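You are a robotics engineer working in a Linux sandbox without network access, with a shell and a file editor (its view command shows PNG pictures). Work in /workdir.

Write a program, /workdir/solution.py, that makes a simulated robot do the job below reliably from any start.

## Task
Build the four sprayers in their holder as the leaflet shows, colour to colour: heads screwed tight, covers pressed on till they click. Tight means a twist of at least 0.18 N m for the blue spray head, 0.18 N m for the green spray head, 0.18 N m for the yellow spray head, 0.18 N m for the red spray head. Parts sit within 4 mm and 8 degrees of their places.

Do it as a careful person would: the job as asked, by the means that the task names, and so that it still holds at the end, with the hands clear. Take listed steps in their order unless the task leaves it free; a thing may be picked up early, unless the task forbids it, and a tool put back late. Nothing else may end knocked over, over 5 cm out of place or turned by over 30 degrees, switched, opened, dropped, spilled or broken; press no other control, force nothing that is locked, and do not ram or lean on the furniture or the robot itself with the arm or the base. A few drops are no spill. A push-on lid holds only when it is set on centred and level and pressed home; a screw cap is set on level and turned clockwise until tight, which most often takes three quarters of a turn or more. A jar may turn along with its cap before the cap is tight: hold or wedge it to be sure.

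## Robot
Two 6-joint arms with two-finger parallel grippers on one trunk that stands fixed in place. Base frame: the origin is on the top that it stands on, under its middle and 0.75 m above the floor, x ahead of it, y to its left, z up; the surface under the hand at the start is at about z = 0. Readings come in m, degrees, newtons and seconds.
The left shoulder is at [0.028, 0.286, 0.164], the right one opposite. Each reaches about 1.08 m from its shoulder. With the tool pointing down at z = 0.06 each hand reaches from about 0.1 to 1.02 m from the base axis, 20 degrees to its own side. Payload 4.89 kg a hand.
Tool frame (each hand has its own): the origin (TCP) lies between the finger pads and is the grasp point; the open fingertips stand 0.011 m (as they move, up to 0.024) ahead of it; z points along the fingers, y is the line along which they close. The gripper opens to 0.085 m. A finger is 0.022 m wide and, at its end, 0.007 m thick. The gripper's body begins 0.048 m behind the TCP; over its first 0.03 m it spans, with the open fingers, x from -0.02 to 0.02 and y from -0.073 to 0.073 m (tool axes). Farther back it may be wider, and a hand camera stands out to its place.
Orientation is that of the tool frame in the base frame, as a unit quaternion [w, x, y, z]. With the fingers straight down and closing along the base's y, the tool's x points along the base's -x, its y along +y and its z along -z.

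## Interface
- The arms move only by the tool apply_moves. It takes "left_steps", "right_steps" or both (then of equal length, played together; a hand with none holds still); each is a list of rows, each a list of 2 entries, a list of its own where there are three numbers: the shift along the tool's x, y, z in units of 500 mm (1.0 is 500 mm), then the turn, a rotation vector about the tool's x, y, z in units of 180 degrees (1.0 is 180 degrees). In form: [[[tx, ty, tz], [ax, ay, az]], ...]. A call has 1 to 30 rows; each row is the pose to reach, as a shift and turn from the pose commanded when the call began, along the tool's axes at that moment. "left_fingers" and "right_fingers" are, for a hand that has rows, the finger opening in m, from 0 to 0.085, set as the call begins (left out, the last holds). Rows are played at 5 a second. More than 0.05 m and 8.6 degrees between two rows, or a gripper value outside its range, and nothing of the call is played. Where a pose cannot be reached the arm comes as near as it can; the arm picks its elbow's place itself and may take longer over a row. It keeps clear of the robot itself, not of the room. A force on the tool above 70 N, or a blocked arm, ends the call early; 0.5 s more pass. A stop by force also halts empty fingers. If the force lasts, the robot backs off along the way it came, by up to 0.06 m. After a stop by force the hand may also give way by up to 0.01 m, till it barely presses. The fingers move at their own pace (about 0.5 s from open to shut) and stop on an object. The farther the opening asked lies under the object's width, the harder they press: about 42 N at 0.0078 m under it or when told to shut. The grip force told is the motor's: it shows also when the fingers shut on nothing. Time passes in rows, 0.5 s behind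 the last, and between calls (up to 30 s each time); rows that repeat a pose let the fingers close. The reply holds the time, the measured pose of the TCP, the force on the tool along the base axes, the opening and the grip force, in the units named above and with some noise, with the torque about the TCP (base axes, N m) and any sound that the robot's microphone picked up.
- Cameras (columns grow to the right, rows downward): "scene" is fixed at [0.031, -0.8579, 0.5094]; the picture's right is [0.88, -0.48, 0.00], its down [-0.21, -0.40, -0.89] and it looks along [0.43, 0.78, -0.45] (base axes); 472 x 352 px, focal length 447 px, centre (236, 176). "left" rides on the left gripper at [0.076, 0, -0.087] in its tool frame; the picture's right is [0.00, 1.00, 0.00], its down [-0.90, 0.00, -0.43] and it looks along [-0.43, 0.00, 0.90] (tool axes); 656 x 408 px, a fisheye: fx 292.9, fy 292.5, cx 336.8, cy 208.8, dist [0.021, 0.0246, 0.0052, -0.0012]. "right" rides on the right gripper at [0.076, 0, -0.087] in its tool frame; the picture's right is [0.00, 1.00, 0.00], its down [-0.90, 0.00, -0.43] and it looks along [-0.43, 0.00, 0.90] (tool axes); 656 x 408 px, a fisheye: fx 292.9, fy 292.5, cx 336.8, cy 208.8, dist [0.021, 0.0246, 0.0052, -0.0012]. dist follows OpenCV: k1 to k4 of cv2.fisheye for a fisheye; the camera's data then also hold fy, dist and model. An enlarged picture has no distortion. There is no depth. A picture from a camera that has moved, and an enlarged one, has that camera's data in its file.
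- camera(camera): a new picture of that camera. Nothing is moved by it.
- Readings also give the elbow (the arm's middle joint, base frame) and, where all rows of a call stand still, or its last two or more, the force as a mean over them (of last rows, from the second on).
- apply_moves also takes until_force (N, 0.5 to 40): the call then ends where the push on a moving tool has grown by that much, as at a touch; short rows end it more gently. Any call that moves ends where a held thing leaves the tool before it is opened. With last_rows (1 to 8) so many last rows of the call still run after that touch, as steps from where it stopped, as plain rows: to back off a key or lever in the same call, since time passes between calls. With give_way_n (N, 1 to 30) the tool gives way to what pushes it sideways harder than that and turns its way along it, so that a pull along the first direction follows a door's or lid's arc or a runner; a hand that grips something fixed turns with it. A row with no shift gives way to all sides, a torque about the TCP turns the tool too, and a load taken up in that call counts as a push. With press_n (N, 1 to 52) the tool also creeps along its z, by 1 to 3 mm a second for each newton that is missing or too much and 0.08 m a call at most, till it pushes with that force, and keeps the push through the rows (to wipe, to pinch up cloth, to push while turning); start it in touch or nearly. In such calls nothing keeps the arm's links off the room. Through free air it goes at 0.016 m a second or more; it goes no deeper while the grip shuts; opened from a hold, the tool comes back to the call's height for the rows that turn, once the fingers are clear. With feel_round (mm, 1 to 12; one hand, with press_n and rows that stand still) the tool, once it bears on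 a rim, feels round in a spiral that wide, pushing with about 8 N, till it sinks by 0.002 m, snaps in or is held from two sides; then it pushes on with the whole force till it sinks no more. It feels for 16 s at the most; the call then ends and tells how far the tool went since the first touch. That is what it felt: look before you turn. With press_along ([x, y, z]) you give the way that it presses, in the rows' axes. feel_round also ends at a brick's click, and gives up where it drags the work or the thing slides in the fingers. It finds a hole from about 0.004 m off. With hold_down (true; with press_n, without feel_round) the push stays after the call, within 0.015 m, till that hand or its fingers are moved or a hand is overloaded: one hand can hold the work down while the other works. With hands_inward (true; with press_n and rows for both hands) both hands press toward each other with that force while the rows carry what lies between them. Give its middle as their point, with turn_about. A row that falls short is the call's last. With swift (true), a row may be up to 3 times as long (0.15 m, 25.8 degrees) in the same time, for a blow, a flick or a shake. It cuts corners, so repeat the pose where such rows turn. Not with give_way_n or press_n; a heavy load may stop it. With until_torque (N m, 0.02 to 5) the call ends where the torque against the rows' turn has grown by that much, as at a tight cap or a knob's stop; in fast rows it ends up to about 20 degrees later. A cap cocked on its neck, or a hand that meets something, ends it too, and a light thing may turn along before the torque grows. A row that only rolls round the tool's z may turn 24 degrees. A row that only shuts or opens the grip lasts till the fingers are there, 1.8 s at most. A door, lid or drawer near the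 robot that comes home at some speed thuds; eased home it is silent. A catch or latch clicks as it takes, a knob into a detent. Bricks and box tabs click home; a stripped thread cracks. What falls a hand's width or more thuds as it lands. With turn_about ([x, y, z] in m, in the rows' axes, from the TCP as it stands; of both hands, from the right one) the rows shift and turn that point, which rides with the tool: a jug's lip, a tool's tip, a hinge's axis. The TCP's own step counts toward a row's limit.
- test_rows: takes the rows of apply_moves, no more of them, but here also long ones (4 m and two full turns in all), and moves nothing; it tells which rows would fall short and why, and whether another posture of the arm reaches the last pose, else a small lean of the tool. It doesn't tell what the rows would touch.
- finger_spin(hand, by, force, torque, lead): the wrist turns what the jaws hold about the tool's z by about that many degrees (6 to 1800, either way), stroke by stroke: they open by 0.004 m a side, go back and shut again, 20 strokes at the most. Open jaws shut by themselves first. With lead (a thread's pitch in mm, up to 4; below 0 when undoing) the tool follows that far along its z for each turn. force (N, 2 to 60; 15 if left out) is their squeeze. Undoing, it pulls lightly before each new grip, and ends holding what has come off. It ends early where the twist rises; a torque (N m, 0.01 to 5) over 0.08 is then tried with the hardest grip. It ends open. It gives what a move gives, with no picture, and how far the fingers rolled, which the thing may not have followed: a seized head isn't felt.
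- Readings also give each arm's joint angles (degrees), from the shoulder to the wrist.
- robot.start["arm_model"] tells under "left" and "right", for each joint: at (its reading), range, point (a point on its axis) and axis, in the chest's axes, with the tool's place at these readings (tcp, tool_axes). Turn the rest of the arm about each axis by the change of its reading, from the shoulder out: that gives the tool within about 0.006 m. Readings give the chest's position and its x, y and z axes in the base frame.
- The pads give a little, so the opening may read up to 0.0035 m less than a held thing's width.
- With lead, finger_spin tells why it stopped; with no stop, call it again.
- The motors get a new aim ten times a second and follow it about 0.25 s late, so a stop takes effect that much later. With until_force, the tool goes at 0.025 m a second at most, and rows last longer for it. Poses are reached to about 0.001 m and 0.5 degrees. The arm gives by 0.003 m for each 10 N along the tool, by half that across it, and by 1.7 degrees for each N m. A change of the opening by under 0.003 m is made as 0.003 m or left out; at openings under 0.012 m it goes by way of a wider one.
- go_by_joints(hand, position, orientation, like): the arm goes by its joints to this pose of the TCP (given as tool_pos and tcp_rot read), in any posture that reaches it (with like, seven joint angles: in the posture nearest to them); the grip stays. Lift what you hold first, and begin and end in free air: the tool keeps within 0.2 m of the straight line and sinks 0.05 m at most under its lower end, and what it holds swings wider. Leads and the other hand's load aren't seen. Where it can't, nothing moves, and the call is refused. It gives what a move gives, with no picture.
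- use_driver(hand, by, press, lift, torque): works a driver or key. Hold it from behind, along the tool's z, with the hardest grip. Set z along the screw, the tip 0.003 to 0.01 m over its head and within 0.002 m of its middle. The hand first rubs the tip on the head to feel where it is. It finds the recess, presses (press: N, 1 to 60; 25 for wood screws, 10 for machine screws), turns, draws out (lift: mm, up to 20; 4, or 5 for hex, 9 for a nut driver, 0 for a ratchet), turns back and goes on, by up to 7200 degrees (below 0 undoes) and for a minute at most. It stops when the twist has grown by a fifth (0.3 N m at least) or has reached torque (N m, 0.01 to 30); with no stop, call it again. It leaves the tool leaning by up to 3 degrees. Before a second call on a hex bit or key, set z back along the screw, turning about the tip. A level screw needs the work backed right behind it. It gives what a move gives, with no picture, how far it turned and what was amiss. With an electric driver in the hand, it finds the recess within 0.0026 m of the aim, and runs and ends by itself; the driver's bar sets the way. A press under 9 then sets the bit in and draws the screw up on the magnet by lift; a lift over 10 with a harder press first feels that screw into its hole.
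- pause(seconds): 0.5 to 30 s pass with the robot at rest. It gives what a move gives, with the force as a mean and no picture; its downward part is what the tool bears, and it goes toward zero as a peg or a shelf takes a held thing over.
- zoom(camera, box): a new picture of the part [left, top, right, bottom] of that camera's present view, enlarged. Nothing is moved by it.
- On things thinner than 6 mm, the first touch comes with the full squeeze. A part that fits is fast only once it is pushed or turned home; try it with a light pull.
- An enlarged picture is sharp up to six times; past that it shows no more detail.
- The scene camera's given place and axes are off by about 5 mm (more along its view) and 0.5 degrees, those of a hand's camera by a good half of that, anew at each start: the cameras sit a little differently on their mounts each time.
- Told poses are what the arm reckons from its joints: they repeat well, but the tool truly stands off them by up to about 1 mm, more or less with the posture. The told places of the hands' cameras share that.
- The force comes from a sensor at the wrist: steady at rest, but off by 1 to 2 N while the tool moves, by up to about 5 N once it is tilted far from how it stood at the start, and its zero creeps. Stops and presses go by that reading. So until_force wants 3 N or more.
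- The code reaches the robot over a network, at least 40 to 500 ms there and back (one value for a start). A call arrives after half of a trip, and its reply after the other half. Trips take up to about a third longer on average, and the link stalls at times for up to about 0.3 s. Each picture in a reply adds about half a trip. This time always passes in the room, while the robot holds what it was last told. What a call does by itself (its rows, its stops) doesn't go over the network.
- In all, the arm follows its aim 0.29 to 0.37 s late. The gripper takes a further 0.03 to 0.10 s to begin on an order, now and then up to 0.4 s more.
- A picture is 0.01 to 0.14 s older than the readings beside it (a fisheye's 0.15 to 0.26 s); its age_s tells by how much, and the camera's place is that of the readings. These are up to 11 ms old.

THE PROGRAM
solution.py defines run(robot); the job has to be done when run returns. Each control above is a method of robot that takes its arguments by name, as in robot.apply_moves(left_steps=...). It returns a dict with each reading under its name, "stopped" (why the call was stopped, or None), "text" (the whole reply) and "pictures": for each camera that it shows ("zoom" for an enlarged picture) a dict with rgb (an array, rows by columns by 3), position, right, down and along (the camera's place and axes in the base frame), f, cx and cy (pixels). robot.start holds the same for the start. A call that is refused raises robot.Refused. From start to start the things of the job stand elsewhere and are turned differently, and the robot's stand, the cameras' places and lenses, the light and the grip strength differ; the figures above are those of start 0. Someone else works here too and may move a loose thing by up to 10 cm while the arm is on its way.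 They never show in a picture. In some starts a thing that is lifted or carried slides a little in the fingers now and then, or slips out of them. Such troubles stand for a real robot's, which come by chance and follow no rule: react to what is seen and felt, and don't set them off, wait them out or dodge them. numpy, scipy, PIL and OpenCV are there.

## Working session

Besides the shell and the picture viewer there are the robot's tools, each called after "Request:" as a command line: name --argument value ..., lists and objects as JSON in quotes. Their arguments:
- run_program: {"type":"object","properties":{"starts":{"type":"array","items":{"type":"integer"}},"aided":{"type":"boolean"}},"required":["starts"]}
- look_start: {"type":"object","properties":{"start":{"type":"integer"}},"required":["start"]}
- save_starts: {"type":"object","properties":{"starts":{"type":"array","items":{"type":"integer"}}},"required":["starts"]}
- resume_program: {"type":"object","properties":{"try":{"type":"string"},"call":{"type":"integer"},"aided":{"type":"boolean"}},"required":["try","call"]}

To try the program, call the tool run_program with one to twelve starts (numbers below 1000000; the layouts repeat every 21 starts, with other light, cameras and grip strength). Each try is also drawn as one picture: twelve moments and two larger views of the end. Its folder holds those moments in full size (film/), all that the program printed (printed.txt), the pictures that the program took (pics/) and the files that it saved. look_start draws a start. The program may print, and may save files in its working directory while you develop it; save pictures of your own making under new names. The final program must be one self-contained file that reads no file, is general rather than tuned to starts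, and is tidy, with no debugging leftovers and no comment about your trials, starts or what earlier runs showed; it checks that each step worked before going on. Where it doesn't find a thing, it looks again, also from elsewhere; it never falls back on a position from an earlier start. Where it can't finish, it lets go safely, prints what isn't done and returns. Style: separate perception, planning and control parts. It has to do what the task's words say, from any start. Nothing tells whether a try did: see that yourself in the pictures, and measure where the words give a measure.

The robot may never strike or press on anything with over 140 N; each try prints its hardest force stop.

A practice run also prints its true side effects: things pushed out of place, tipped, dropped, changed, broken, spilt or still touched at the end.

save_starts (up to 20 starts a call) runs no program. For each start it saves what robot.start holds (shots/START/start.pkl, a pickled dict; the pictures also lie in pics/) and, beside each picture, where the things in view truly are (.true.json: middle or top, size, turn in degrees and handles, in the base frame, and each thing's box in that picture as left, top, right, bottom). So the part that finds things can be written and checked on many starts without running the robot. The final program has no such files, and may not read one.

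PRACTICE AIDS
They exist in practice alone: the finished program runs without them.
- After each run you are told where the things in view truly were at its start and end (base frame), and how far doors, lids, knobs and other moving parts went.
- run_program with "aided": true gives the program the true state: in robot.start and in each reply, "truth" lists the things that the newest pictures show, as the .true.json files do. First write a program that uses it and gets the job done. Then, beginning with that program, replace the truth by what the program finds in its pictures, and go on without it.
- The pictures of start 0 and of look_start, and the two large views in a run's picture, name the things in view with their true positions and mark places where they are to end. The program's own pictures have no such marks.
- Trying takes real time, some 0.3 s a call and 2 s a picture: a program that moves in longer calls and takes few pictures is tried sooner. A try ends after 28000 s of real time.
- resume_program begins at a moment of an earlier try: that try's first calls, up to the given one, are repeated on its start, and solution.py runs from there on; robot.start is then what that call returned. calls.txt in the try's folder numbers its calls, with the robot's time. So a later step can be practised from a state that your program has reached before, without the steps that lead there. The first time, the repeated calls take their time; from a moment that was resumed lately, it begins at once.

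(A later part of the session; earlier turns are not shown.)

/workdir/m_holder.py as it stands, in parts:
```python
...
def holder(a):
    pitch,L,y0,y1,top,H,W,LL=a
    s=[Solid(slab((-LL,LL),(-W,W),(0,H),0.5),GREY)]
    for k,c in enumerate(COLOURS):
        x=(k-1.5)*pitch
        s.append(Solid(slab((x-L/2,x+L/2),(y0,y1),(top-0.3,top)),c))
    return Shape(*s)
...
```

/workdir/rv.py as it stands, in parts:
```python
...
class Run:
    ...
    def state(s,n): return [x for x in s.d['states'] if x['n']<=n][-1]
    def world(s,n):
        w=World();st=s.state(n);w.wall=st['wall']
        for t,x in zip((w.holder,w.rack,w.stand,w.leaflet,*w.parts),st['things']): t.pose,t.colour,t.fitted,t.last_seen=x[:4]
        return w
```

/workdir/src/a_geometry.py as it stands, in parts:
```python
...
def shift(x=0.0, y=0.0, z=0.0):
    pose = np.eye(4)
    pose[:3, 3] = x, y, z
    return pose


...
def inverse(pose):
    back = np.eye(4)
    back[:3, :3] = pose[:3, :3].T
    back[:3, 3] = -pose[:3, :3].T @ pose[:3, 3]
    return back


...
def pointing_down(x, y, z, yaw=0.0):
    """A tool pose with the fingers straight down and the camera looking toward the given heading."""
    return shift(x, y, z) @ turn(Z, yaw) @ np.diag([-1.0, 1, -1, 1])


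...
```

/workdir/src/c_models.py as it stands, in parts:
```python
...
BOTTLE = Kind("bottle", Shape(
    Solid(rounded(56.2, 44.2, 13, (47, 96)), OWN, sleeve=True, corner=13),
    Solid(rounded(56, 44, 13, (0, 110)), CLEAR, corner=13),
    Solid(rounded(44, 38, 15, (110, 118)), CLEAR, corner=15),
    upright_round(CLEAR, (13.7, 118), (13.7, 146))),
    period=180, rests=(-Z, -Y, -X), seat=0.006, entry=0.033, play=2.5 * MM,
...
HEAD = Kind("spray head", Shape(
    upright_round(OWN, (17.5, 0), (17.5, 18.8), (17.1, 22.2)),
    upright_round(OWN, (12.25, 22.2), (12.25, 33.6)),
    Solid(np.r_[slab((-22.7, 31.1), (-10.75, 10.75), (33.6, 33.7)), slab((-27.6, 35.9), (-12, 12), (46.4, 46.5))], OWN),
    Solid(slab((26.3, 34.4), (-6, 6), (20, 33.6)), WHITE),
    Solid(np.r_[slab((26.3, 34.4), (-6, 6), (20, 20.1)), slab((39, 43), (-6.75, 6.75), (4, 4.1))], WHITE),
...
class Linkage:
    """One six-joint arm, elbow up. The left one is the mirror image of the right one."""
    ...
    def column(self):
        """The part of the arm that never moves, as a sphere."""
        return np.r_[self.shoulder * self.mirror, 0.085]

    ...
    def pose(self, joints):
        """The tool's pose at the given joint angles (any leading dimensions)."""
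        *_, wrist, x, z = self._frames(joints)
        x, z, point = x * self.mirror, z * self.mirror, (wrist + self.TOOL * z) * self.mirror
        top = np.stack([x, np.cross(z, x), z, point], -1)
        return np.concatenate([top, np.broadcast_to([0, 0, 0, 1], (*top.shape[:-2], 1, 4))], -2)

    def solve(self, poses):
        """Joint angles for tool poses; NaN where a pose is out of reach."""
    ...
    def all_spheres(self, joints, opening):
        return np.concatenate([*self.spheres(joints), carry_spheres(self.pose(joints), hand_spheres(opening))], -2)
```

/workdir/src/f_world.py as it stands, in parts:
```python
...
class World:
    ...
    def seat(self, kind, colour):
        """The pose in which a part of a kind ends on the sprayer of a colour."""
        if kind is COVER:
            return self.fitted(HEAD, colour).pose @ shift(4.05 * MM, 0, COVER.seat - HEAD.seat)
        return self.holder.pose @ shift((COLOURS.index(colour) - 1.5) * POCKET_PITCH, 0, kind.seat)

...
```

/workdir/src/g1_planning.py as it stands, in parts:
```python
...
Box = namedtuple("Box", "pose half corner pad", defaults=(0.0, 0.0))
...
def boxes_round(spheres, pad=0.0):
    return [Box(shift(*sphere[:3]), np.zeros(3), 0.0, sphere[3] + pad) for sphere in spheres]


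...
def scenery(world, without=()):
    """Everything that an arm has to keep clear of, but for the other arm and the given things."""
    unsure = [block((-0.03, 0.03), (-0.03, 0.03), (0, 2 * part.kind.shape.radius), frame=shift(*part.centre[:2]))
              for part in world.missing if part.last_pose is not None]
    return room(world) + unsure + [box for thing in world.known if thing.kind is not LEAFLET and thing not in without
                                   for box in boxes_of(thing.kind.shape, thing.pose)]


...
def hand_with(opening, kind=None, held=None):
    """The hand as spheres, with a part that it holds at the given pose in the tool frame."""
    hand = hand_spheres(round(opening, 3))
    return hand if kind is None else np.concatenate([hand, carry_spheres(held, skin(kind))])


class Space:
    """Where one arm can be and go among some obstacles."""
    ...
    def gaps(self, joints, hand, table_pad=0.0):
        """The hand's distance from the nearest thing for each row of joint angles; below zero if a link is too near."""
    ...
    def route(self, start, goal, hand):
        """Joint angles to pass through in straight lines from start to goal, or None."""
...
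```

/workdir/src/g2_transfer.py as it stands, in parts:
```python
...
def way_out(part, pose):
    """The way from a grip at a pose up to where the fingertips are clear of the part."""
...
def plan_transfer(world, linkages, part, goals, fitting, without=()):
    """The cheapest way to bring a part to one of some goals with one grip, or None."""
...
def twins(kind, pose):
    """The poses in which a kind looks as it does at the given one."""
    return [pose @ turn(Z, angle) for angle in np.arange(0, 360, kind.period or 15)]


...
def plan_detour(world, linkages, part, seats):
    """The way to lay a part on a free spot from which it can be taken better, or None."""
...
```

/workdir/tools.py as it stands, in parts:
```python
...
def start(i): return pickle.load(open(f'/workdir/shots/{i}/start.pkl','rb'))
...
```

```bash
cd /workdir && cat src/d_vision.py src/e_fit.py; cat rv.py dev.py sub.py
```

```text
# ======================================================================
# Perception
# ======================================================================

TABLE_TINT = np.array([0.10, 0.02, -0.12])
TONE_RAMPS = {"red": (0.20, 0.40), "green": (0.04, 0.20), "blue": (0.12, 0.30), "yellow": (0.30, 0.60),
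              BLACK: (0.45, 0.9), GREY: (0.25, 0.55)}


def log_colour(rgb):
    return np.log(np.asarray(rgb, np.float32) + 12)


class Lens:
    """What is learnt about one hand camera: its true place on the mount and how it shows the table."""

    def __init__(self):
        self.correction = np.eye(4)
        self.table = None


class View:
    """One picture with its camera."""

    def __init__(self, picture, lens, robot_spheres):
        self.lens = lens
        self.rgb = np.asarray(picture["rgb"], np.uint8)
        self.focal = np.array([picture["f"], picture.get("fy", picture["f"])])
        self.middle = np.array([picture["cx"], picture["cy"]])
        self.distortion = picture["dist"] if picture.get("model") == "fisheye" else None
        self.told = shift(*picture["position"])
        self.told[:3, :3] = Rotation.from_matrix(np.array([picture[k] for k in ("right", "down", "along")]).T).as_matrix()
        self.maps = {}
        self.open = self._uncovered(robot_spheres)

    def _uncovered(self, spheres):
        """The pixels that no part of the robot covers."""
        sight = spheres[:, :3] - self.pose[:3, 3]
        ahead = sight @ self.pose[:3, 2] > spheres[:, 3] + 0.01
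        spheres, sight = spheres[ahead], unit(sight[ahead])
        one = unit(np.cross(sight, self.pose[:3, 0]))
        angles = np.linspace(0, 2 * np.pi, 12, endpoint=False)[:, None, None]
        rims = spheres[:, :3] + (1.2 * spheres[:, 3:] + 1.2 * MM) * (np.cos(angles) * one + np.sin(angles) * np.cross(sight, one))
        mask = np.ones(self.rgb.shape[:2], np.uint8)
        for rim in np.swapaxes(self.project(rims), 0, 1):
            cv2.fillConvexPoly(mask, np.clip(rim, -5000, 5000).astype(np.int32), 0)
        return mask.astype(bool)

    @property
    def pose(self):
        return self.told @ self.lens.correction

    def project(self, points):
        """Pixels at which points of the base frame show."""
        local = carry(inverse(self.pose), points)
        across, depth = local[..., :2], local[..., 2:]
        if self.distortion is None:
            return self.middle + self.focal * across / np.maximum(depth, 1e-4)
        radius = np.maximum(np.linalg.norm(across, axis=-1, keepdims=True), 1e-9)
        theta = np.arctan2(radius, depth)
        bent = theta * np.polyval([*self.distortion[::-1], 1], theta ** 2)
        return self.middle + self.focal * across * bent / radius

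    def rays(self, pixels):
        """Directions in the base frame along which pixels look."""
        across = (np.asarray(pixels, float) - self.middle) / self.focal
        depth = np.ones_like(across[..., :1])
        if self.distortion is not None:
            bent = theta = np.maximum(np.linalg.norm(across, axis=-1, keepdims=True), 1e-9)
            for _ in range(6):
                theta = bent / np.polyval([*self.distortion[::-1], 1], theta ** 2)
            across, depth = across * np.sin(theta) / bent, np.cos(theta)
        return unit(np.concatenate([across, depth], -1)) @ self.pose[:3, :3].T

    def on_level(self, pixels, height):
        """Points at the given height that pixels show."""
        rays, origin = self.rays(pixels), self.pose[:3, 3]
        return origin + rays * (height - origin[2]) / np.minimum(rays[..., 2:], -1e-3)

    def faces(self, point):
        return (point - self.pose[:3, 3]) @ self.pose[:3, 2] > 0.05

    def shows(self, pixels, margin=3):
        size = np.array(self.rgb.shape[1::-1])
        column, row = np.moveaxis(np.clip(pixels, 0, size - 1).astype(int), -1, 0)
        return np.all((pixels >= margin) & (pixels < size - 1 - margin), axis=-1) & self.open[row, column]

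    def strength(self, tone):
        """How strongly each pixel has a tone, judged against the table's colour."""
        if tone not in self.maps:
            relative = log_colour(cv2.GaussianBlur(self.rgb, (0, 0), 0.6)) - self.lens.table
            r, g, b = np.moveaxis(relative + TABLE_TINT, -1, 0)
            if tone == "red":
                value = r - g - 0.4 * np.maximum(g - b, 0)
            elif tone == "green":
                value = g - np.maximum(r, b)
            elif tone == "blue":
                value = b - np.maximum(r, g)
            elif tone == "yellow":
                value = np.minimum(r, g) - b - 1.5 * np.maximum(np.abs(r - g - 0.15) - 0.17, 0)
            elif tone == BLACK:
                value = -relative.max(-1)
            elif tone == WHITE:
                value = np.minimum(r, b)
            elif tone == PRINT:
                value = cv2.GaussianBlur(cv2.morphologyEx(g, cv2.MORPH_BLACKHAT, np.ones((31, 31))), (0, 0), 2.5)
            else:
                value = np.minimum(b - r + 0.22, 0.3) * 2 - relative[..., 1] * 0.3
            self.maps[tone] = value.astype(np.float32)
        return self.maps[tone]

    def sample(self, tone, pixels):
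        pixels = pixels.astype(np.float32)
        return cv2.remap(self.strength(tone), pixels[..., 0], pixels[..., 1], cv2.INTER_LINEAR,
                         borderMode=cv2.BORDER_REPLICATE)

    def mask(self, tone):
        return (membership(tone, self.strength(tone)) > 0.5) & self.open


def patches(mask, least=12, core=None):
    """The middle and the area of each connected patch of a mask that has some pixels in the core."""
    count, labels, stats, middles = cv2.connectedComponentsWithStats(mask.astype(np.uint8))
    areas = stats[:, cv2.CC_STAT_AREA]
    cores = areas if core is None else np.bincount(labels[core], minlength=count)
    return [(middles[k], areas[k]) for k in range(1, count) if areas[k] >= least and cores[k] >= 0.2 * areas[k]]


def membership(tone, strength):
    low, high = TONE_RAMPS[tone]
    return np.clip((strength - low) / (high - low), 0, 1)


class Outline:
    """The borders of a tone that a shape at a pose should show in a view.

    A glossy face that is seen at a flat angle mirrors the table instead of showing its colour, so its
    border may lie anywhere across it: that is the border's slack.
    """

    def __init__(self, view, shape, pose, tone, others=(), most=220):
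        self.view, self.tone = view, tone
        eye = carry(inverse(pose), view.pose[:3, 3])
        sight = unit(shape.points - eye)
        one, other = (-np.einsum("ij,ij->i", normal, sight) for normal in (shape.one, shape.other))
        index = np.flatnonzero((one > 0) != (other > 0))
        index = index[view.shows(view.project(carry(pose, shape.points[index])), 5)]
        if len(index) > most:
            run = np.cumsum(shape.lengths[index])
            index = index[np.unique(np.searchsorted(run, np.linspace(0, run[-1], most + 2)[1:-1]))]
        points, own = shape.points[index], shape.owners[index]
        distance = np.linalg.norm(points - eye, axis=1)
        side = unit(np.cross(shape.tangents[index], sight[index]))
        wanted = np.isin(shape.tones, (tone, OWN) if tone in COLOURS else (tone,))
        (depth_a, solid_a), (depth_b, solid_b) = (shape.cast(eye, unit(points + k * MM * side - eye)) for k in (-0.5, 0.5))
        keep = (wanted[solid_a] != wanted[solid_b]) & ((solid_a == own) | (solid_b == own))
        keep &= np.minimum(depth_a, depth_b) > distance - 6 * MM
        side *= np.where(wanted[solid_a], 1, -1)[:, None]
        inside = points - side * (2.5 * distance / view.focal[0])[:, None]
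        keep[keep] = wanted[shape.cast(eye, unit(inside[keep] - eye))[1]]
        for thing in others:
            relative = inverse(thing.pose) @ pose
            for offset in (-MM, MM):
                keep[keep] = ~thing.kind.shape.blocks(carry(relative, eye), carry(relative, (points + offset * side)[keep]))
        index = index[keep]
        self.points, self.tangents, self.outward = points[keep], shape.tangents[index], side[keep]
        shown = np.maximum(one, other)[index]
        width = np.linalg.norm(np.where((one > 0)[:, None], shape.one, shape.other)[index], axis=1)
        self.slack = shown * (shape.glossy[own[keep]] & (shown > MM) & (shown < 0.6 * width))

    def match(self, pose, reach):
        """Looks across each border, up to reach, for the step in the picture. Sets found, target and normal."""
        view = self.view
        pixels = view.project(carry(pose, self.points))
        along = unit(view.project(carry(pose, self.points + 0.1 * MM * self.tangents)) - pixels)
        outward = view.project(carry(pose, self.points + 0.1 * MM * self.outward)) - pixels
        self.normal = along[:, ::-1] * [1, -1]
        rate = np.einsum("ij,ij->i", self.normal, outward) / (0.1 * MM)
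        self.normal *= np.where(rate < 0, -1, 1)[:, None]
        self.scale = np.maximum(np.abs(rate), 1.0)
        self.found, self.target = np.zeros(len(pixels), bool), pixels
        if not len(pixels):
            return self
        span = int(np.clip((reach + self.slack.max() / 2) * np.median(self.scale), 3, 90))
        pixels = pixels - self.normal * (self.slack * self.scale / 2)[:, None]
        offsets = np.arange(-span - 4, span + 5)
        line = pixels[:, None] + offsets[:, None] * self.normal[:, None]
        profile = sum(view.sample(self.tone, line + k * along[:, None]) for k in (-1, 0, 1)) / 3
        member = membership(self.tone, profile)
        count = 2 * span + 1
        step = sum(member[:, 4 - k:4 - k + count] - member[:, 4 + k:4 + k + count] for k in (1, 2, 3)) / 3
        best = (step * (1 - 0.5 * np.abs(offsets[4:-4]) / span)).argmax(1)
        rows = np.arange(len(best))
        window = profile[rows[:, None], best[:, None] + np.arange(9)]
        inner, outer = window[:, :3].max(1, keepdims=True), window[:, 7:].mean(1, keepdims=True)
        inner = np.minimum(inner, outer + 0.9)
        share = np.clip((window - outer) / np.maximum(inner - outer, 1e-3), 0, 1)
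        share[:, :2] = 1
        place = offsets[best] + np.clip(2 * share - 0.5, 0, 1).sum(1) - 0.5
        self.target = pixels + place[:, None] * self.normal
        self.found = (step[rows, best] > 0.3) & view.shows(self.target)
        return self

    def errors(self, pose):
        """How far each matched step lies outside its border (or inside its slack), in m."""
        pixels = self.view.project(carry(pose, self.points))
        errors = np.einsum("ij,ij->i", self.normal, self.target - pixels) / self.scale
        return errors - np.clip(errors, -self.slack, 0)

    def slopes(self, pose):
        """How the borders move outward with a step of the pose (see nudged)."""
        pixels = self.view.project(carry(pose, self.points))
        moved = self.view.project(carry(pose, self.points + 1e-5 * np.eye(3)[:, None])) - pixels
        linear = np.einsum("kij,ij->ik", moved, self.normal) / (1e-5 * self.scale[:, None])
        return np.c_[linear, np.cross(self.points, linear)]


def tukey(errors, width):
    return np.clip(1 - (errors / width) ** 2, 0, 1) ** 2


def in_line(thing, pose, view, others):
    """The other things that may stand between a view's camera and a thing at a pose."""
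    shape, eye = thing.kind.shape, view.pose[:3, 3]
    sight = unit(carry(pose, shape.centre) - eye)
    return [other for other in others if other is not thing and other.pose is not None
            and np.linalg.norm(np.cross(other.centre - eye, sight)) < other.kind.shape.radius + shape.radius]


def outlines_of(thing, pose, views, others, reach):
    """The thing's outlines at a pose, matched to the pictures."""
    outlines = [Outline(view, thing.kind.shape, pose, tone, in_line(thing, pose, view, others)).match(pose, reach)
                for view in views for tone in thing.tones]
    return [outline for outline in outlines if len(outline.points)]


def evidence(outline, pose, reach):
    """Slopes and errors of an outline's matches, scaled by how far they can be trusted."""
    errors = outline.errors(pose)
    noise = 0.15 * MM + 0.5 / outline.scale
    weights = (outline.found & (errors != 0)) * tukey(errors, reach + 2 * noise) * min(1, 40 / len(errors))
    trust = np.sqrt(weights) / noise
    return outline.slopes(pose) * trust[:, None], errors * trust


def agreement(outline, pose):
    """How many points of an outline the picture bears out."""
    return int((outline.found & (np.abs(outline.errors(pose)) < 0.7 * MM + 1 / outline.scale)).sum())


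def leeway(shifts, turns):
    """How far a fit may be expected to move a pose: shifts in mm and turns in degrees."""
    return np.r_[np.multiply(shifts, MM), np.radians(turns)]


ON_SEAT = leeway((2, 2, 0.01), (0.01, 0.01, 3))   # of a part that is fitted

Fit = namedtuple("Fit", "pose agreed expected")


def fit(thing, pose, views, others, pivot, spread, reaches):
    """Fits a thing's outline to the pictures by moving it, within the spread, in the axes of the pivot."""
    first, moved, outlines = pose, np.zeros(6), []
    for reach in np.multiply(reaches, MM):
        outlines = outlines_of(thing, pose, views, others, reach)
        for narrowing in (1.5, 0.8, 0.5) if outlines else ():
            slopes, errors = map(np.concatenate, zip(*(evidence(o, pose, narrowing * reach) for o in outlines)))
            slopes = slopes @ adjoint(inverse(pose) @ nudged(pivot, moved))
            moved += np.linalg.solve(slopes.T @ slopes + np.diag(spread ** -2), slopes.T @ errors - moved / spread ** 2)
            pose = nudged(pivot, moved) @ inverse(pivot) @ first
    agreed, expected = np.zeros((2, len(views)), int)
    for outline in outlines:
        agreed[views.index(outline.view)] += agreement(outline, pose)
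        expected[views.index(outline.view)] += len(outline.points)
    return Fit(pose, agreed, expected)


def table_colour(views):
    """The usual colour of the middle of the table in some views of one camera."""
    grid = np.stack(np.meshgrid(np.linspace(0.1, 0.42, 30), np.linspace(-0.4, 0.4, 60), 0), -1).reshape(-1, 3)
    samples = []
    for view in views:
        pixels = view.project(grid)
        column, row = pixels[view.shows(pixels)].astype(int).T
        samples.append(log_colour(view.rgb[row, column]))
    samples = np.concatenate(samples)
    return np.median(samples[samples[:, 1] > np.percentile(samples[:, 1], 40)], axis=0)


def spot_holder(views):
    """A rough pose of the holder from patches that lie as its colour strips do, or None."""
    guesses = []
    for view in views:
        marks = [(k, view.on_level(middle, 0.039)) for k, colour in enumerate(COLOURS)
                 for middle, _ in patches(view.mask(colour), 100)]
        for (i, a), (j, b) in itertools.combinations(marks, 2):
            if i < j and abs(np.linalg.norm(b - a) - (j - i) * POCKET_PITCH) < 6 * MM:
                pose = shift(*a) @ turn(Z, np.degrees(np.arctan2(*(b - a)[1::-1])))
                guesses.append(pose @ shift(*-HOLDER.shape.solids[2 + i].centre))
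    ends = np.array([carry(pose, [0.2 * X, -0.2 * X]) for pose in guesses])
    votes = [(np.linalg.norm(ends - pair, axis=2).max(1) < 0.015).sum() for pair in ends]
    return guesses[np.argmax(votes)] if max(votes, default=0) >= 5 else None


def calibrate(lens, views, holder, others=()):
    """Finds how a camera truly sits on its hand, together with the holder's pose, from the colour strips."""
    spread = np.r_[leeway((4, 4, 4), (0.6, 0.6, 0.6)), leeway((50, 50, 0.01), (0.001, 0.001, 10))]
    for reach in np.array([9, 6, 3, 1.5, 1.5]) * MM:
        outlines = outlines_of(holder, holder.pose, views, others, reach)
        for narrowing in (1.5, 0.8, 0.5):
            rows, errors = [], []
            for outline in outlines:
                slopes, error = evidence(outline, holder.pose, narrowing * reach)
                rows.append(np.c_[-slopes @ adjoint(inverse(holder.pose) @ outline.view.pose), slopes])
                errors.append(error)
            rows, errors = np.concatenate(rows), np.concatenate(errors)
            moved = np.r_[lens.correction[:3, 3], np.radians(rotation_vector(lens.correction)), np.zeros(6)]
            step = np.linalg.solve(rows.T @ rows + np.diag(spread ** -2), rows.T @ errors - moved / spread ** 2)
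            lens.correction, holder.pose = nudged(lens.correction, step[:6]), nudged(holder.pose, step[6:])
    return sum(agreement(outline, holder.pose) for outline in outlines) / sum(len(outline.points) for outline in outlines)
from dev import *
KINDS={k.name:k for k in (HOLDER,RACK,STAND,LEAFLET,*STEPS)}
class Run:
    def __init__(s,name):
        s.dir='/workdir/runs/'+name;s.d=pickle.load(open(s.dir+'/debug.pkl','rb'));s.meta={v[0]:v for v in s.d['views']}
        s.lens={};s.files=dict(zip(s.meta,sorted(glob.glob(s.dir+'/pics/*_zoom.png'),key=lambda p:int(os.path.basename(p).split('_')[0]))))
        for side,(c,t) in zip(('right','left','scene'),s.d['states'][0]['lens']):
            s.lens[side]=Lens();s.lens[side].correction,s.lens[side].table=c,t
    def view(s,n):
        _,side,told,focal,middle,spheres,_,tool=s.meta[n]
        rgb=cv2.imread(s.files[n])[:,:,::-1]
        v=View(dict(rgb=rgb,f=focal[0],fy=focal[1],cx=middle[0],cy=middle[1],position=told[:3,3],right=told[:3,0],down=told[:3,1],along=told[:3,2]),s.lens[side],spheres.astype(float));v.tool=tool;v.n=n
        return v
    def state(s,n): return [x for x in s.d['states'] if x['n']<=n][-1]
    def world(s,n):
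        w=World();st=s.state(n);w.wall=st['wall']
        for t,x in zip((w.holder,w.rack,w.stand,w.leaflet,*w.parts),st['things']): t.pose,t.colour,t.fitted,t.last_seen=x[:4]
        return w
import glob,os,json,pickle,sys,time
for _f in sorted(glob.glob('/workdir/src/*.py')): exec(compile(open(_f).read(),_f,'exec'))
from tools import montage,loadpic,P,plane_view
np.set_printoptions(precision=4,suppress=True,linewidth=200)
def table_of(rgb):
    l=log_colour(rgb).reshape(-1,3);d=l[:,0]-l[:,2];k=(l[:,1]>np.percentile(l[:,1],45))&(d<0.6)
    k&=d>np.percentile(d[k],40)
    return np.median(l[k],0)
def draw(view,outs,pose,scale=1,im=None):
    im=cv2.resize(view.rgb,None,fx=scale,fy=scale,interpolation=cv2.INTER_CUBIC) if im is None else im
    for o in outs:
        px=view.project(carry(pose,o.points))
        for p,t,f in zip(px,o.target,o.found):
            c=lambda a:tuple(((a+0.5)*scale*16-8).astype(int).tolist())
            cv2.circle(im,c(p),16,(255,0,255) if f else (255,255,255),-1,cv2.LINE_AA,4)
            if f: cv2.line(im,c(p),c(t),(0,255,255),1,cv2.LINE_AA,4)
    return im
def pv(v,o,u,w,ur,vr,res,**k):
    p=dict(rgb=v.rgb,position=v.pose[:3,3],right=v.pose[:3,0],down=v.pose[:3,1],along=v.pose[:3,2],f=v.focal[0],cx=v.middle[0],cy=v.middle[1])
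    return plane_view(p,o,u,w,ur,vr,res,**k)
def survey(i):
    f=glob.glob(f'/workdir/runs/0[12][09]_start{i}/shots.pkl')[0];shots=pickle.load(open(f,'rb'))
    lens={s:Lens() for s in('left','right')};views={s:[View(p,lens[s],sp) for k,p,sp in shots if k==s] for s in lens};hs=[]
    for s in('right','left'):
        lens[s].table=table_colour(views[s]);h=Thing(HOLDER,pose=spot_holder(views[s]));calibrate(lens[s],views[s],h);hs.append(h)
    return views['right']+views['left'],hs[0]
def truth(i):
    pts={}
    for f in glob.glob(f'/workdir/shots/{i}/pics/*.true.json'):
        for t in json.load(open(f))['things']: pts[(t['name'],tuple(np.round(t['centre'],2)))]=t
    return list(pts.values())
SETS=[0,1,2,3,4,7,8,9,13,14,19]
def world_of(i,fresh=False):
    f=f'/workdir/tmp/world{i}.pkl'
    w=World()
    if not fresh and os.path.exists(f):
        d=pickle.load(open(f,'rb'));w.wall=d['wall']
        for t,p in zip((w.holder,w.rack,w.stand,w.leaflet,*w.parts),d['poses']): t.pose=p
        return w,None
    views,w.holder=survey(i);w.find_leaflet(views);w.find_wall(views);w.detect(views,[w.stand,w.rack,*w.parts])
    pickle.dump(dict(wall=w.wall,poses=[t.pose for t in (w.holder,w.rack,w.stand,w.leaflet,*w.parts)]),open(f,'wb'))
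    return w,views
def tilt(p): return angle_between(p[:3,2],Z)
def compare(w,tr):
    out=[]
    for t in w.parts:
        if t.pose is None: out.append(f'{t}: MISSING');continue
        c=[x for x in tr if x['name'].split()[-1]==t.kind.name.split()[-1] and x['name'].startswith(t.colour)]
        if not c:
            if tilt(t.pose)>1 or t.pose[2,3]>0.001: out.append(f'{t}: ? {t.centre.round(3)} tilt {tilt(t.pose):.0f} z {t.pose[2,3]*1000:.0f}')
            continue
        x=min(c,key=lambda x:np.linalg.norm(t.centre-x['centre']));e=(t.centre-x['centre'])*1000
        dy=wrapped(heading(t.pose)-x['yaw'],t.kind.period) if t.kind.period else 0
        if np.abs(e).max()>1.8 or abs(dy)>2.5 or abs(tilt(t.pose)-x['tilt'])>2: out.append(f'{t}: err {e.round(1)} yaw {dy:.0f} tilt {tilt(t.pose):.0f}/{x["tilt"]}')
    return out
def crop(view,point,size=0.07,out=220):
    c=view.project(point);r=np.linalg.norm(view.project(point+size*unit(np.cross(X,point-view.pose[:3,3])))-c)
    return c,r
def closeup(view,thing,pose,others=(),size=0.055,out=230,tone=None,reach=1.5):
    pt=carry(pose,marked_point(thing.kind));c,r=crop(view,pt,size);s=out/(2*r);M=np.c_[np.eye(2)*s,(0.5-(c-r))*s-0.5]
    im=cv2.warpAffine(view.rgb,M,(out,out),flags=cv2.INTER_CUBIC)
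    im=np.clip(im.astype(float)*(190/np.exp(view.lens.table).mean()),0,255).astype(np.uint8)
    tone=tone or thing.tones[0];st=view.strength(tone)
    m=cv2.warpAffine(np.clip((st+0.2)/1.2*255,0,255).astype(np.uint8),M,(out,out),flags=cv2.INTER_LINEAR);m=np.dstack([m]*3)
    mm=cv2.warpAffine(membership(tone,st)*view.open,M,(out,out))>0.5;m[mm,2]//=2
    for o in outlines_of(thing,pose,[view],others,reach*MM):
        px=view.project(carry(pose,o.points));ok=o.found&(np.abs(o.errors(pose))<0.7*MM+1/o.scale)
        for p,k in zip(px,ok):
            q=tuple(((M[:,:2]@p+M[:,2])*16).astype(int).tolist());cv2.circle(m,q,16,(0,200,255) if k else (255,0,0),-1,cv2.LINE_AA,4)
    return np.vstack([im,m])
def sub(p,a,b):
    p='/workdir/src/'+[f for f in __import__('os').listdir('/workdir/src') if f.startswith(p)][0]
    s=open(p).read();assert s.count(a)==1,(p,a,s.count(a));open(p,'w').write(s.replace(a,b))
def block(p,a,b,new):
    p='/workdir/src/'+[f for f in __import__('os').listdir('/workdir/src') if f.startswith(p)][0]
    s=open(p).read();i=s.index(a);j=s.index(b,i) if b else len(s);open(p,'w').write(s[:i]+new+s[j:])
```

```bash
cd /workdir && grep -E "^(==|!!|--)" runs/026_start0/log.txt | head -30; echo; grep -E "^(==|!!|--)" runs/026_start4/log.txt | tail -n +36 | head -30
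```

```text
== advance bottle ['red', 'yellow', 'green', 'blue'] after call 38 cpu 31
-- pick red bottle [419 -5 73] left cost 0.1 slant 0 w 44 open 64 release 64 to [345.5 -233.6 6.2]
-- lowered red bottle True calls 2 at [0.0 0.0 1.1] seat [0.0 0.0 0.0]
== advance bottle ['yellow', 'green', 'blue'] after call 51 cpu 32
-- pick yellow bottle [281 -467 73] left cost 1.7 slant 10 w 44 open 64 release 64 to [345.4 -124.0 6.2]
!! TROUBLE the left arm finds no free way
== advance bottle ['yellow', 'green', 'blue'] after call 63 cpu 34
-- pick yellow bottle [282 -468 177] right cost 1.9 slant 10 w 44 open 64 release 64 to [345.4 -124.0 6.2]
!! TROUBLE the right arm finds no free way
== advance bottle ['yellow', 'green', 'blue'] after call 66 cpu 38
-- pick yellow bottle [282 -468 177] right cost 1.9 slant 10 w 44 open 64 release 64 to [345.4 -124.0 6.2]
!! TROUBLE the right arm finds no free way
== advance bottle ['yellow', 'green', 'blue'] after call 69 cpu 42
-- pick yellow bottle [282 -468 177] right cost 1.9 slant 10 w 44 open 64 release 64 to [345.4 -124.0 6.2]
!! TROUBLE the right arm finds no free way
== advance bottle ['yellow', 'green', 'blue'] after call 72 cpu 46
-- pick yellow bottle [282 -468 177] right cost 1.9 slant 10 w 44 open 64 release 64 to [345.4 -124.0 6.2]
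!! TROUBLE the right arm finds no free way
== advance bottle ['yellow', 'green', 'blue'] after call 75 cpu 50
-- pick yellow bottle [282 -468 177] right cost 1.9 slant 10 w 44 open 64 release 64 to [345.4 -124.0 6.2]
!! TROUBLE the right arm finds no free way
== advance bottle ['yellow', 'green', 'blue'] after call 78 cpu 54
-- pick yellow bottle [282 -468 177] right cost 1.9 slant 10 w 44 open 64 release 64 to [345.4 -124.0 6.2]
!! TROUBLE the right arm finds no free way
== advance bottle ['yellow', 'green', 'blue'] after call 81 cpu 58
-- pick yellow bottle [282 -468 177] right cost 1.9 slant 10 w 44 open 64 release 64 to [345.4 -124.0 6.2]
!! TROUBLE the right arm finds no free way
== advance bottle ['yellow', 'green', 'blue'] after call 84 cpu 61
-- pick yellow bottle [282 -468 177] right cost 1.9 slant 10 w 44 open 64 release 64 to [345.4 -124.0 6.2]
!! TROUBLE the right arm finds no free way

-- lowered dip tube True calls 3 at [0.0 0.0 0.7] seat [0.0 0.0 0.0]
== advance dip tube ['blue'] after call 225 cpu 34
-- pick dip tube [336 -328 83] left cost 0.4 slant 0 w 12 open 32 release 32 to [345.5 145.2 16.2]
-- lowered dip tube True calls 3 at [0.0 0.0 0.9] seat [0.0 0.0 0.0]
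== advance spray head ['red', 'yellow', 'green', 'blue'] after call 239 cpu 35
-- pick red spray head [337 305 37] right cost 0.4 slant 0 w 24 open 44 release 44 to [345.5 -183.6 134.2]
-- lowered red spray head True calls 4 at [-1.2 -0.1 6.3] seat [0.3 0.9 0.0]
-- screwed red spray head heading -135.7 Tz 0.68
== advance spray head ['yellow', 'green', 'blue'] after call 310 cpu 36
-- pick yellow spray head [595 306 29] left cost 1.1 slant 0 w 24 open 44 release 44 to [345.5 -74.0 134.2]
-- lowered yellow spray head True calls 8 at [-0.7 1.0 6.2] seat [0.3 -0.6 0.0]
-- screwed yellow spray head heading -148.0 Tz 0.46
== advance spray head ['green', 'blue'] after call 393 cpu 37
-- pick blue spray head [532 402 29] left cost 4.8 slant 0 w 24 open 44 release 44 to [345.5 145.2 134.2]
-- lowered blue spray head True calls 8 at [0.7 -1.0 5.4] seat [0.4 0.5 0.0]
-- screwed blue spray head heading -169.4 Tz 0.43
== advance spray head ['green'] after call 481 cpu 38
-- pick green spray head [186 284 16] right cost 9.7 slant 0 w 78 open 85 release 85 to [218.7 136.0 20.8]
== advance spray head ['green'] after call 498 cpu 40
-- pick green spray head [200 160 16] right cost 12.4 slant 40 w 78 open 85 release 85 to [145.7 230.1 0.0]
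!! TROUBLE the right arm finds no free way
== advance spray head ['green'] after call 500 cpu 40
-- pick green spray head [200 160 16] right cost 12.4 slant 40 w 78 open 85 release 85 to [145.7 230.1 0.0]
!! TROUBLE the right arm finds no free way
== advance spray head ['green'] after call 500 cpu 40
-- pick green spray head [200 160 16] right cost 12.4 slant 40 w 78 open 85 release 85 to [145.7 230.1 0.0]
!! TROUBLE the right arm finds no free way
== advance spray head ['green'] after call 500 cpu 40
-- pick green spray head [200 160 16] right cost 12.4 slant 40 w 78 open 85 release 85 to [145.7 230.1 0.0]
!! TROUBLE the right arm finds no free way
```

```bash
cd /workdir && sed -n '/after call 51/,/after call 69/p' runs/026_start0/log.txt | cut -c1-200; cat > t.py <<'E'
from rv import *
from tools import start
R=Run('026_start0');w=R.world(63);st=start(0);L=[Linkage(s,st) for s in('right','left')]
w.fixtures=[Box(shift(*l.column[:2],0.02),np.array([0.078,0.078,0.02]),0.078) for l in L]+boxes_round([(*R.state(63)['scene'],0.12)])
print(w.wall,w.leaflet.pose[:3,3])
p=[p for p in w.parts if p.kind is BOTTLE and p.colour=='yellow'][0]
tool=R.meta[max(n for n in R.meta if n<=63)][7]
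print(tool, L[1].solve(tool), L[1].solve(shift(z=0.1)@tool))
E
OMP_NUM_THREADS=1 python t.py; ls runs/026_start0
```

```text
== advance bottle ['yellow', 'green', 'blue'] after call 51 cpu 32
-- pick yellow bottle [281 -467 73] left cost 1.7 slant 10 w 44 open 64 release 64 to [345.4 -124.0 6.2]
  #52 t137 r 10  [353.7 -202.4 622.2] yaw 62.5 F [0.1 0.0 -0.3] Tz 0.00 w 85.2 0 q -48   
  #53 t144 l 26 fingers=0.064 [290.9 -450.0 191.4] yaw 79.0 F [-0.1 -0.3 0.1] Tz 0.01 w 64.8 0 q 145   
  #54 t146 l 3 fingers=0.064 [280.7 -464.8 182.4] yaw 93.4 F [0.7 0.6 -0.1] Tz -0.02 w 64.8 0 q 160   
  #55 zoom left
     fit yellow bottle 42/47 moved [0.8 -1.7 0.0] [0.0 -0.0 0.4] ERR [0.5 0.4 0.0] yaw 0.7 tilt 0.0/0
  #56 t148 l 1  [282.0 -466.2 183.5] yaw 93.7 F [-0.3 0.1 -0.4] Tz 0.01 w 64.8 0 q 161   
  #57 t152 l 18 force=5 [282.1 -466.1 104.9] yaw 93.7 F [0.2 -0.1 -0.1] Tz 0.00 w 64.8 0 q 161   
  #58 t155 l 1 fingers=0 [281.8 -466.5 106.2] yaw 93.7 F [-0.6 0.9 3.9] Tz 0.01 w 40.8 40 q 161   
  #59 t156 l 3  [281.6 -465.9 208.4] yaw 93.7 F [0.2 0.4 -0.5] Tz -0.01 w 40.8 40 q 161   
!! TROUBLE the left arm finds no free way
  #60 t158 l 1  [281.6 -466.0 208.5] yaw 93.7 F [0.3 0.0 -0.3] Tz -0.01 w 40.8 40 q 161   
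  #61 t160 r 4  [287.3 -133.7 622.7] yaw 77.2 F [-0.3 -0.2 -0.3] Tz 0.01 w 85.2 0 q -47   
  #62 t162 l 1  [281.6 -466.0 208.5] yaw 93.7 F [0.3 0.1 -0.6] Tz -0.01 w 40.8 40 q 161   
  #63 t164 l 1  [281.6 -466.0 208.5] yaw 93.7 F [0.2 0.0 -0.4] Tz -0.01 w 40.8 40 q 161   
== advance bottle ['yellow', 'green', 'blue'] after call 63 cpu 34
-- pick yellow bottle [282 -468 177] right cost 1.9 slant 10 w 44 open 64 release 64 to [345.4 -124.0 6.2]
!! TROUBLE the right arm finds no free way
  #64 t168 l 1  [281.6 -466.0 208.5] yaw 93.7 F [0.1 0.3 -0.5] Tz -0.01 w 40.8 40 q 161   
  #65 t170 l 1  [281.6 -466.0 208.5] yaw 93.7 F [0.1 -0.1 -0.5] Tz -0.01 w 40.8 40 q 161   
  #66 t172 l 1  [281.6 -466.0 208.5] yaw 93.7 F [0.0 0.0 -0.5] Tz -0.01 w 40.8 40 q 161   
== advance bottle ['yellow', 'green', 'blue'] after call 66 cpu 38
-- pick yellow bottle [282 -468 177] right cost 1.9 slant 10 w 44 open 64 release 64 to [345.4 -124.0 6.2]
!! TROUBLE the right arm finds no free way
  #67 t176 l 1  [281.6 -466.0 208.5] yaw 93.7 F [0.1 0.0 -0.8] Tz -0.01 w 40.8 40 q 161   
  #68 t178 l 1  [281.6 -466.0 208.5] yaw 93.7 F [0.0 -0.2 -0.7] Tz 0.00 w 40.8 40 q 161   
  #69 t180 l 1  [281.6 -466.0 208.5] yaw 93.7 F [0.1 0.0 -0.7] Tz -0.01 w 40.8 40 q 161   
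== advance bottle ['yellow', 'green', 'blue'] after call 69 cpu 42
0.5457845677184342 [ 0.4915 -0.1153  0.0002]
[[ 0.0569 -0.9983  0.0148  0.2807]
 [-0.9837 -0.0586 -0.1701 -0.4648]
 [ 0.1706 -0.0049 -0.9853  0.1824]
 [ 0.      0.      0.      1.    ]] [ 66.7159  61.0131  23.8998  94.2533  86.9264 160.3006] [nan nan nan nan nan nan]
calls.txt
debug.pkl
film
film.png
log.txt
pics
printed.txt
solution.py
```

```bash
cd /workdir && cat > t.py <<'E'
from rv import *
from tools import start
R=Run('026_start0');w=R.world(51);st=start(0);L=[Linkage(s,st) for s in('right','left')]
w.fixtures=[Box(shift(*l.column[:2],0.02),np.array([0.078,0.078,0.02]),0.078) for l in L]+boxes_round([(*R.state(63)['scene'],0.12)])
p=[p for p in w.parts if p.kind is BOTTLE and p.colour=='yellow'][0]
T=plan_transfer(w,L,p,twins(BOTTLE,w.seat(BOTTLE,'yellow')),True)
tool=shift(z=0.102)@p.pose@T.grip.tool
j=L[1].solve(tool);print(j,tool[:3,3])
jr=L[0].solve(pointing_down(.3537,-.2024,.6222,62.5));print(jr)
goal=shift(z=BOTTLE.rise)@T.goal@T.grip.tool;g=L[1].solve(goal);print(g)
hand=hand_with(0.041,BOTTLE,inverse(T.grip.tool))
for name,extra in (('alone',[]),('with',boxes_round(L[0].all_spheres(jr,0.085),0.015))):
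    sp=Space(L[1],scenery(w,(p,))+extra)
    print(name,sp.gaps(np.linspace(j,g,12),hand)*1000)
    print(sp.route(j,g,hand))
E
OMP_NUM_THREADS=1 python t.py
```

```text
[ 66.6253  61.9125  18.5545  89.8743  86.5896 160.2746] [ 0.2806 -0.4646  0.2069]
[ 15.0081  -5.0388  50.0891  45.0503  90.     -47.4919]
[ 46.8085  15.147  101.7739 124.2543  83.1836 137.3167]
alone [ 40.      31.6296   6.1499  -0.6554   0.4079   3.569   16.1873 -16.8806 -20.3377 -20.0259   6.8949  20.4305]
None
with [ 40.      31.6296   6.1499  -0.6554   0.4079   3.569   16.1873 -16.8806 -20.3377 -20.0259   6.8949  20.4305]
None
```

```bash
cd /workdir && sed -n '/after call 481/,/after call 500/p' runs/026_start4/log.txt | cut -c1-200; cat > t.py <<'E'
from rv import *
from tools import start
R=Run('026_start4');w=R.world(498);st=start(4);L=[Linkage(s,st) for s in('right','left')]
w.fixtures=[Box(shift(*l.column[:2],0.02),np.array([0.078,0.078,0.02]),0.078) for l in L]+boxes_round([(*R.state(63)['scene'],0.12)])
p=[p for p in w.parts if p.kind is HEAD and p.colour=='green'][0]
print(w.wall,w.holder.centre,p.pose)
T=plan_detour(w,L,p,twins(HEAD,w.seat(HEAD,'green')))
pose=p.pose@T.grip.tool
above=shift(*way_out(p,pose))@pose
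print(T.linkage.side,pose,above[:3,3],T.linkage.solve(above),T.linkage.solve(T.goal@T.grip.tool))
sp=Space(T.linkage,scenery(w))
print(sp.gaps(T.linkage.solve(above)[None],hand_with(0.085)))
E
OMP_NUM_THREADS=1 python t.py
```

```text
== advance spray head ['green'] after call 481 cpu 38
-- pick green spray head [186 284 16] right cost 9.7 slant 0 w 78 open 85 release 85 to [218.7 136.0 20.8]
  #482 t955 l 13  [114.0 57.9 622.2] yaw -25.7 F [0.0 -0.4 -0.1] Tz 0.00 w 44.0 0 q 34   
  #483 t961 r 25 fingers=0.085 [212.2 258.1 207.1] yaw 173.6 F [0.1 0.2 -0.6] Tz 0.02 w 85.2 0 q -107   
  #484 t962 r 3 fingers=0.085 [170.5 281.8 178.3] yaw -172.3 F [0.1 0.4 -0.7] Tz -0.01 w 85.2 0 q -117   
  #485 zoom right
     fit green spray head 64/68 moved [-0.6 0.4 0.0] [0.0 -0.0 1.4] ERR [0.4 2.2 0.7] yaw 0.3 tilt 100.2/100
  #486 t964 r 3  [170.7 281.3 74.4] yaw -170.9 F [0.3 0.4 -0.2] Tz 0.01 w 85.2 0 q -119   
  #487 zoom right
     fit green spray head 60/61 moved [0.6 0.2 0.0] [0.0 -0.0 -0.2] ERR [1.0 2.4 0.7] yaw 0.1 tilt 100.2/100
  #488 t965 r 1  [170.7 281.4 74.6] yaw -170.9 F [0.1 0.2 -0.1] Tz 0.01 w 85.2 0 q -119   
  #489 t968 r 13 force=5 [170.9 282.2 18.2] yaw -170.9 F [0.0 0.3 -0.1] Tz 0.01 w 85.2 0 q -119   
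  #490 t970 r 1 fingers=0 [170.9 282.3 18.6] yaw -170.9 F [0.1 0.5 0.3] Tz 0.01 w 80.1 33 q -119   
  #491 t972 r 6  [170.5 281.7 196.6] yaw -170.9 F [0.2 0.6 -1.0] Tz -0.01 w 80.1 33 q -119   
  #492 t975 r 10  [186.6 167.6 83.2] yaw 150.2 F [0.6 0.3 -0.1] Tz 0.00 w 80.1 33 q -85   
  #493 zoom right
     fit green spray head 56/62 moved [-0.7 -1.5 -0.3] [0.0 0.3 0.6] ERR [0.7 1.6 0.4] yaw -0.4 tilt 100.5/100
     fit green spray head 59/62 moved [-0.1 -1.6 -0.3] [0.0 2.2 0.3] ERR [0.9 1.7 0.9] yaw -0.1 tilt 102.4/100
     inhand green spray head [-0.1 -1.6 -0.3] [0.0 2.2 0.3] close 0.91
  #494 t977 r 4  [187.0 166.1 43.6] yaw 150.2 F [0.2 0.5 -0.4] Tz 0.00 w 80.1 33 q -86   
  #495 t978 r 5 force=3 [187.1 166.3 24.4] yaw 150.2 F [-0.2 0.1 -0.7] Tz 0.01 w 80.1 33 q -86   
  #496 t980 r 7 force=3 [187.0 166.2 19.4] yaw 150.2 F [0.0 0.2 0.9] Tz 0.01 w 80.1 33 q -86 row 5 (right hand): touch  
  #497 t981 r 1 fingers=0.085 [187.0 166.2 19.4] yaw 150.2 F [0.1 0.0 0.1] Tz 0.01 w 85.2 0 q -86   
  #498 t983 r 5  [186.8 165.6 186.5] yaw 150.2 F [0.3 0.3 -0.1] Tz 0.00 w 85.2 0 q -86   
== advance spray head ['green'] after call 498 cpu 40
-- pick green spray head [200 160 16] right cost 12.4 slant 40 w 78 open 85 release 85 to [145.7 230.1 0.0]
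  #499 t984 l 4  [19.0 56.9 622.2] yaw -40.5 F [-0.3 -0.5 0.2] Tz 0.01 w 44.0 0 q 34   
!! TROUBLE the right arm finds no free way
  #500 t986 r 1  [186.9 165.7 216.2] yaw 150.2 F [0.0 0.3 -0.7] Tz -0.01 w 85.2 0 q -86   
== advance spray head ['green'] after call 500 cpu 40
0.5958305142813441 [ 0.3455 -0.0192  0.0197] [[ 0.5     0.1534 -0.8523  0.2187]
 [ 0.866  -0.0886  0.4921  0.136 ]
 [ 0.     -0.9842 -0.1772  0.0208]
 [ 0.      0.      0.      1.    ]]
right [[-0.6614  0.5     0.559   0.182 ]
 [ 0.3819  0.866  -0.3228  0.1704]
 [-0.6455 -0.     -0.7638  0.0197]
 [ 0.      0.      0.      1.    ]] [0.182  0.1704 0.074 ] [ 79.5835  34.4423  91.1887 109.8142 127.4573 114.9763] [61.2965 61.2604 45.9606 51.2666 63.2646 16.9073]
[0.036]
```

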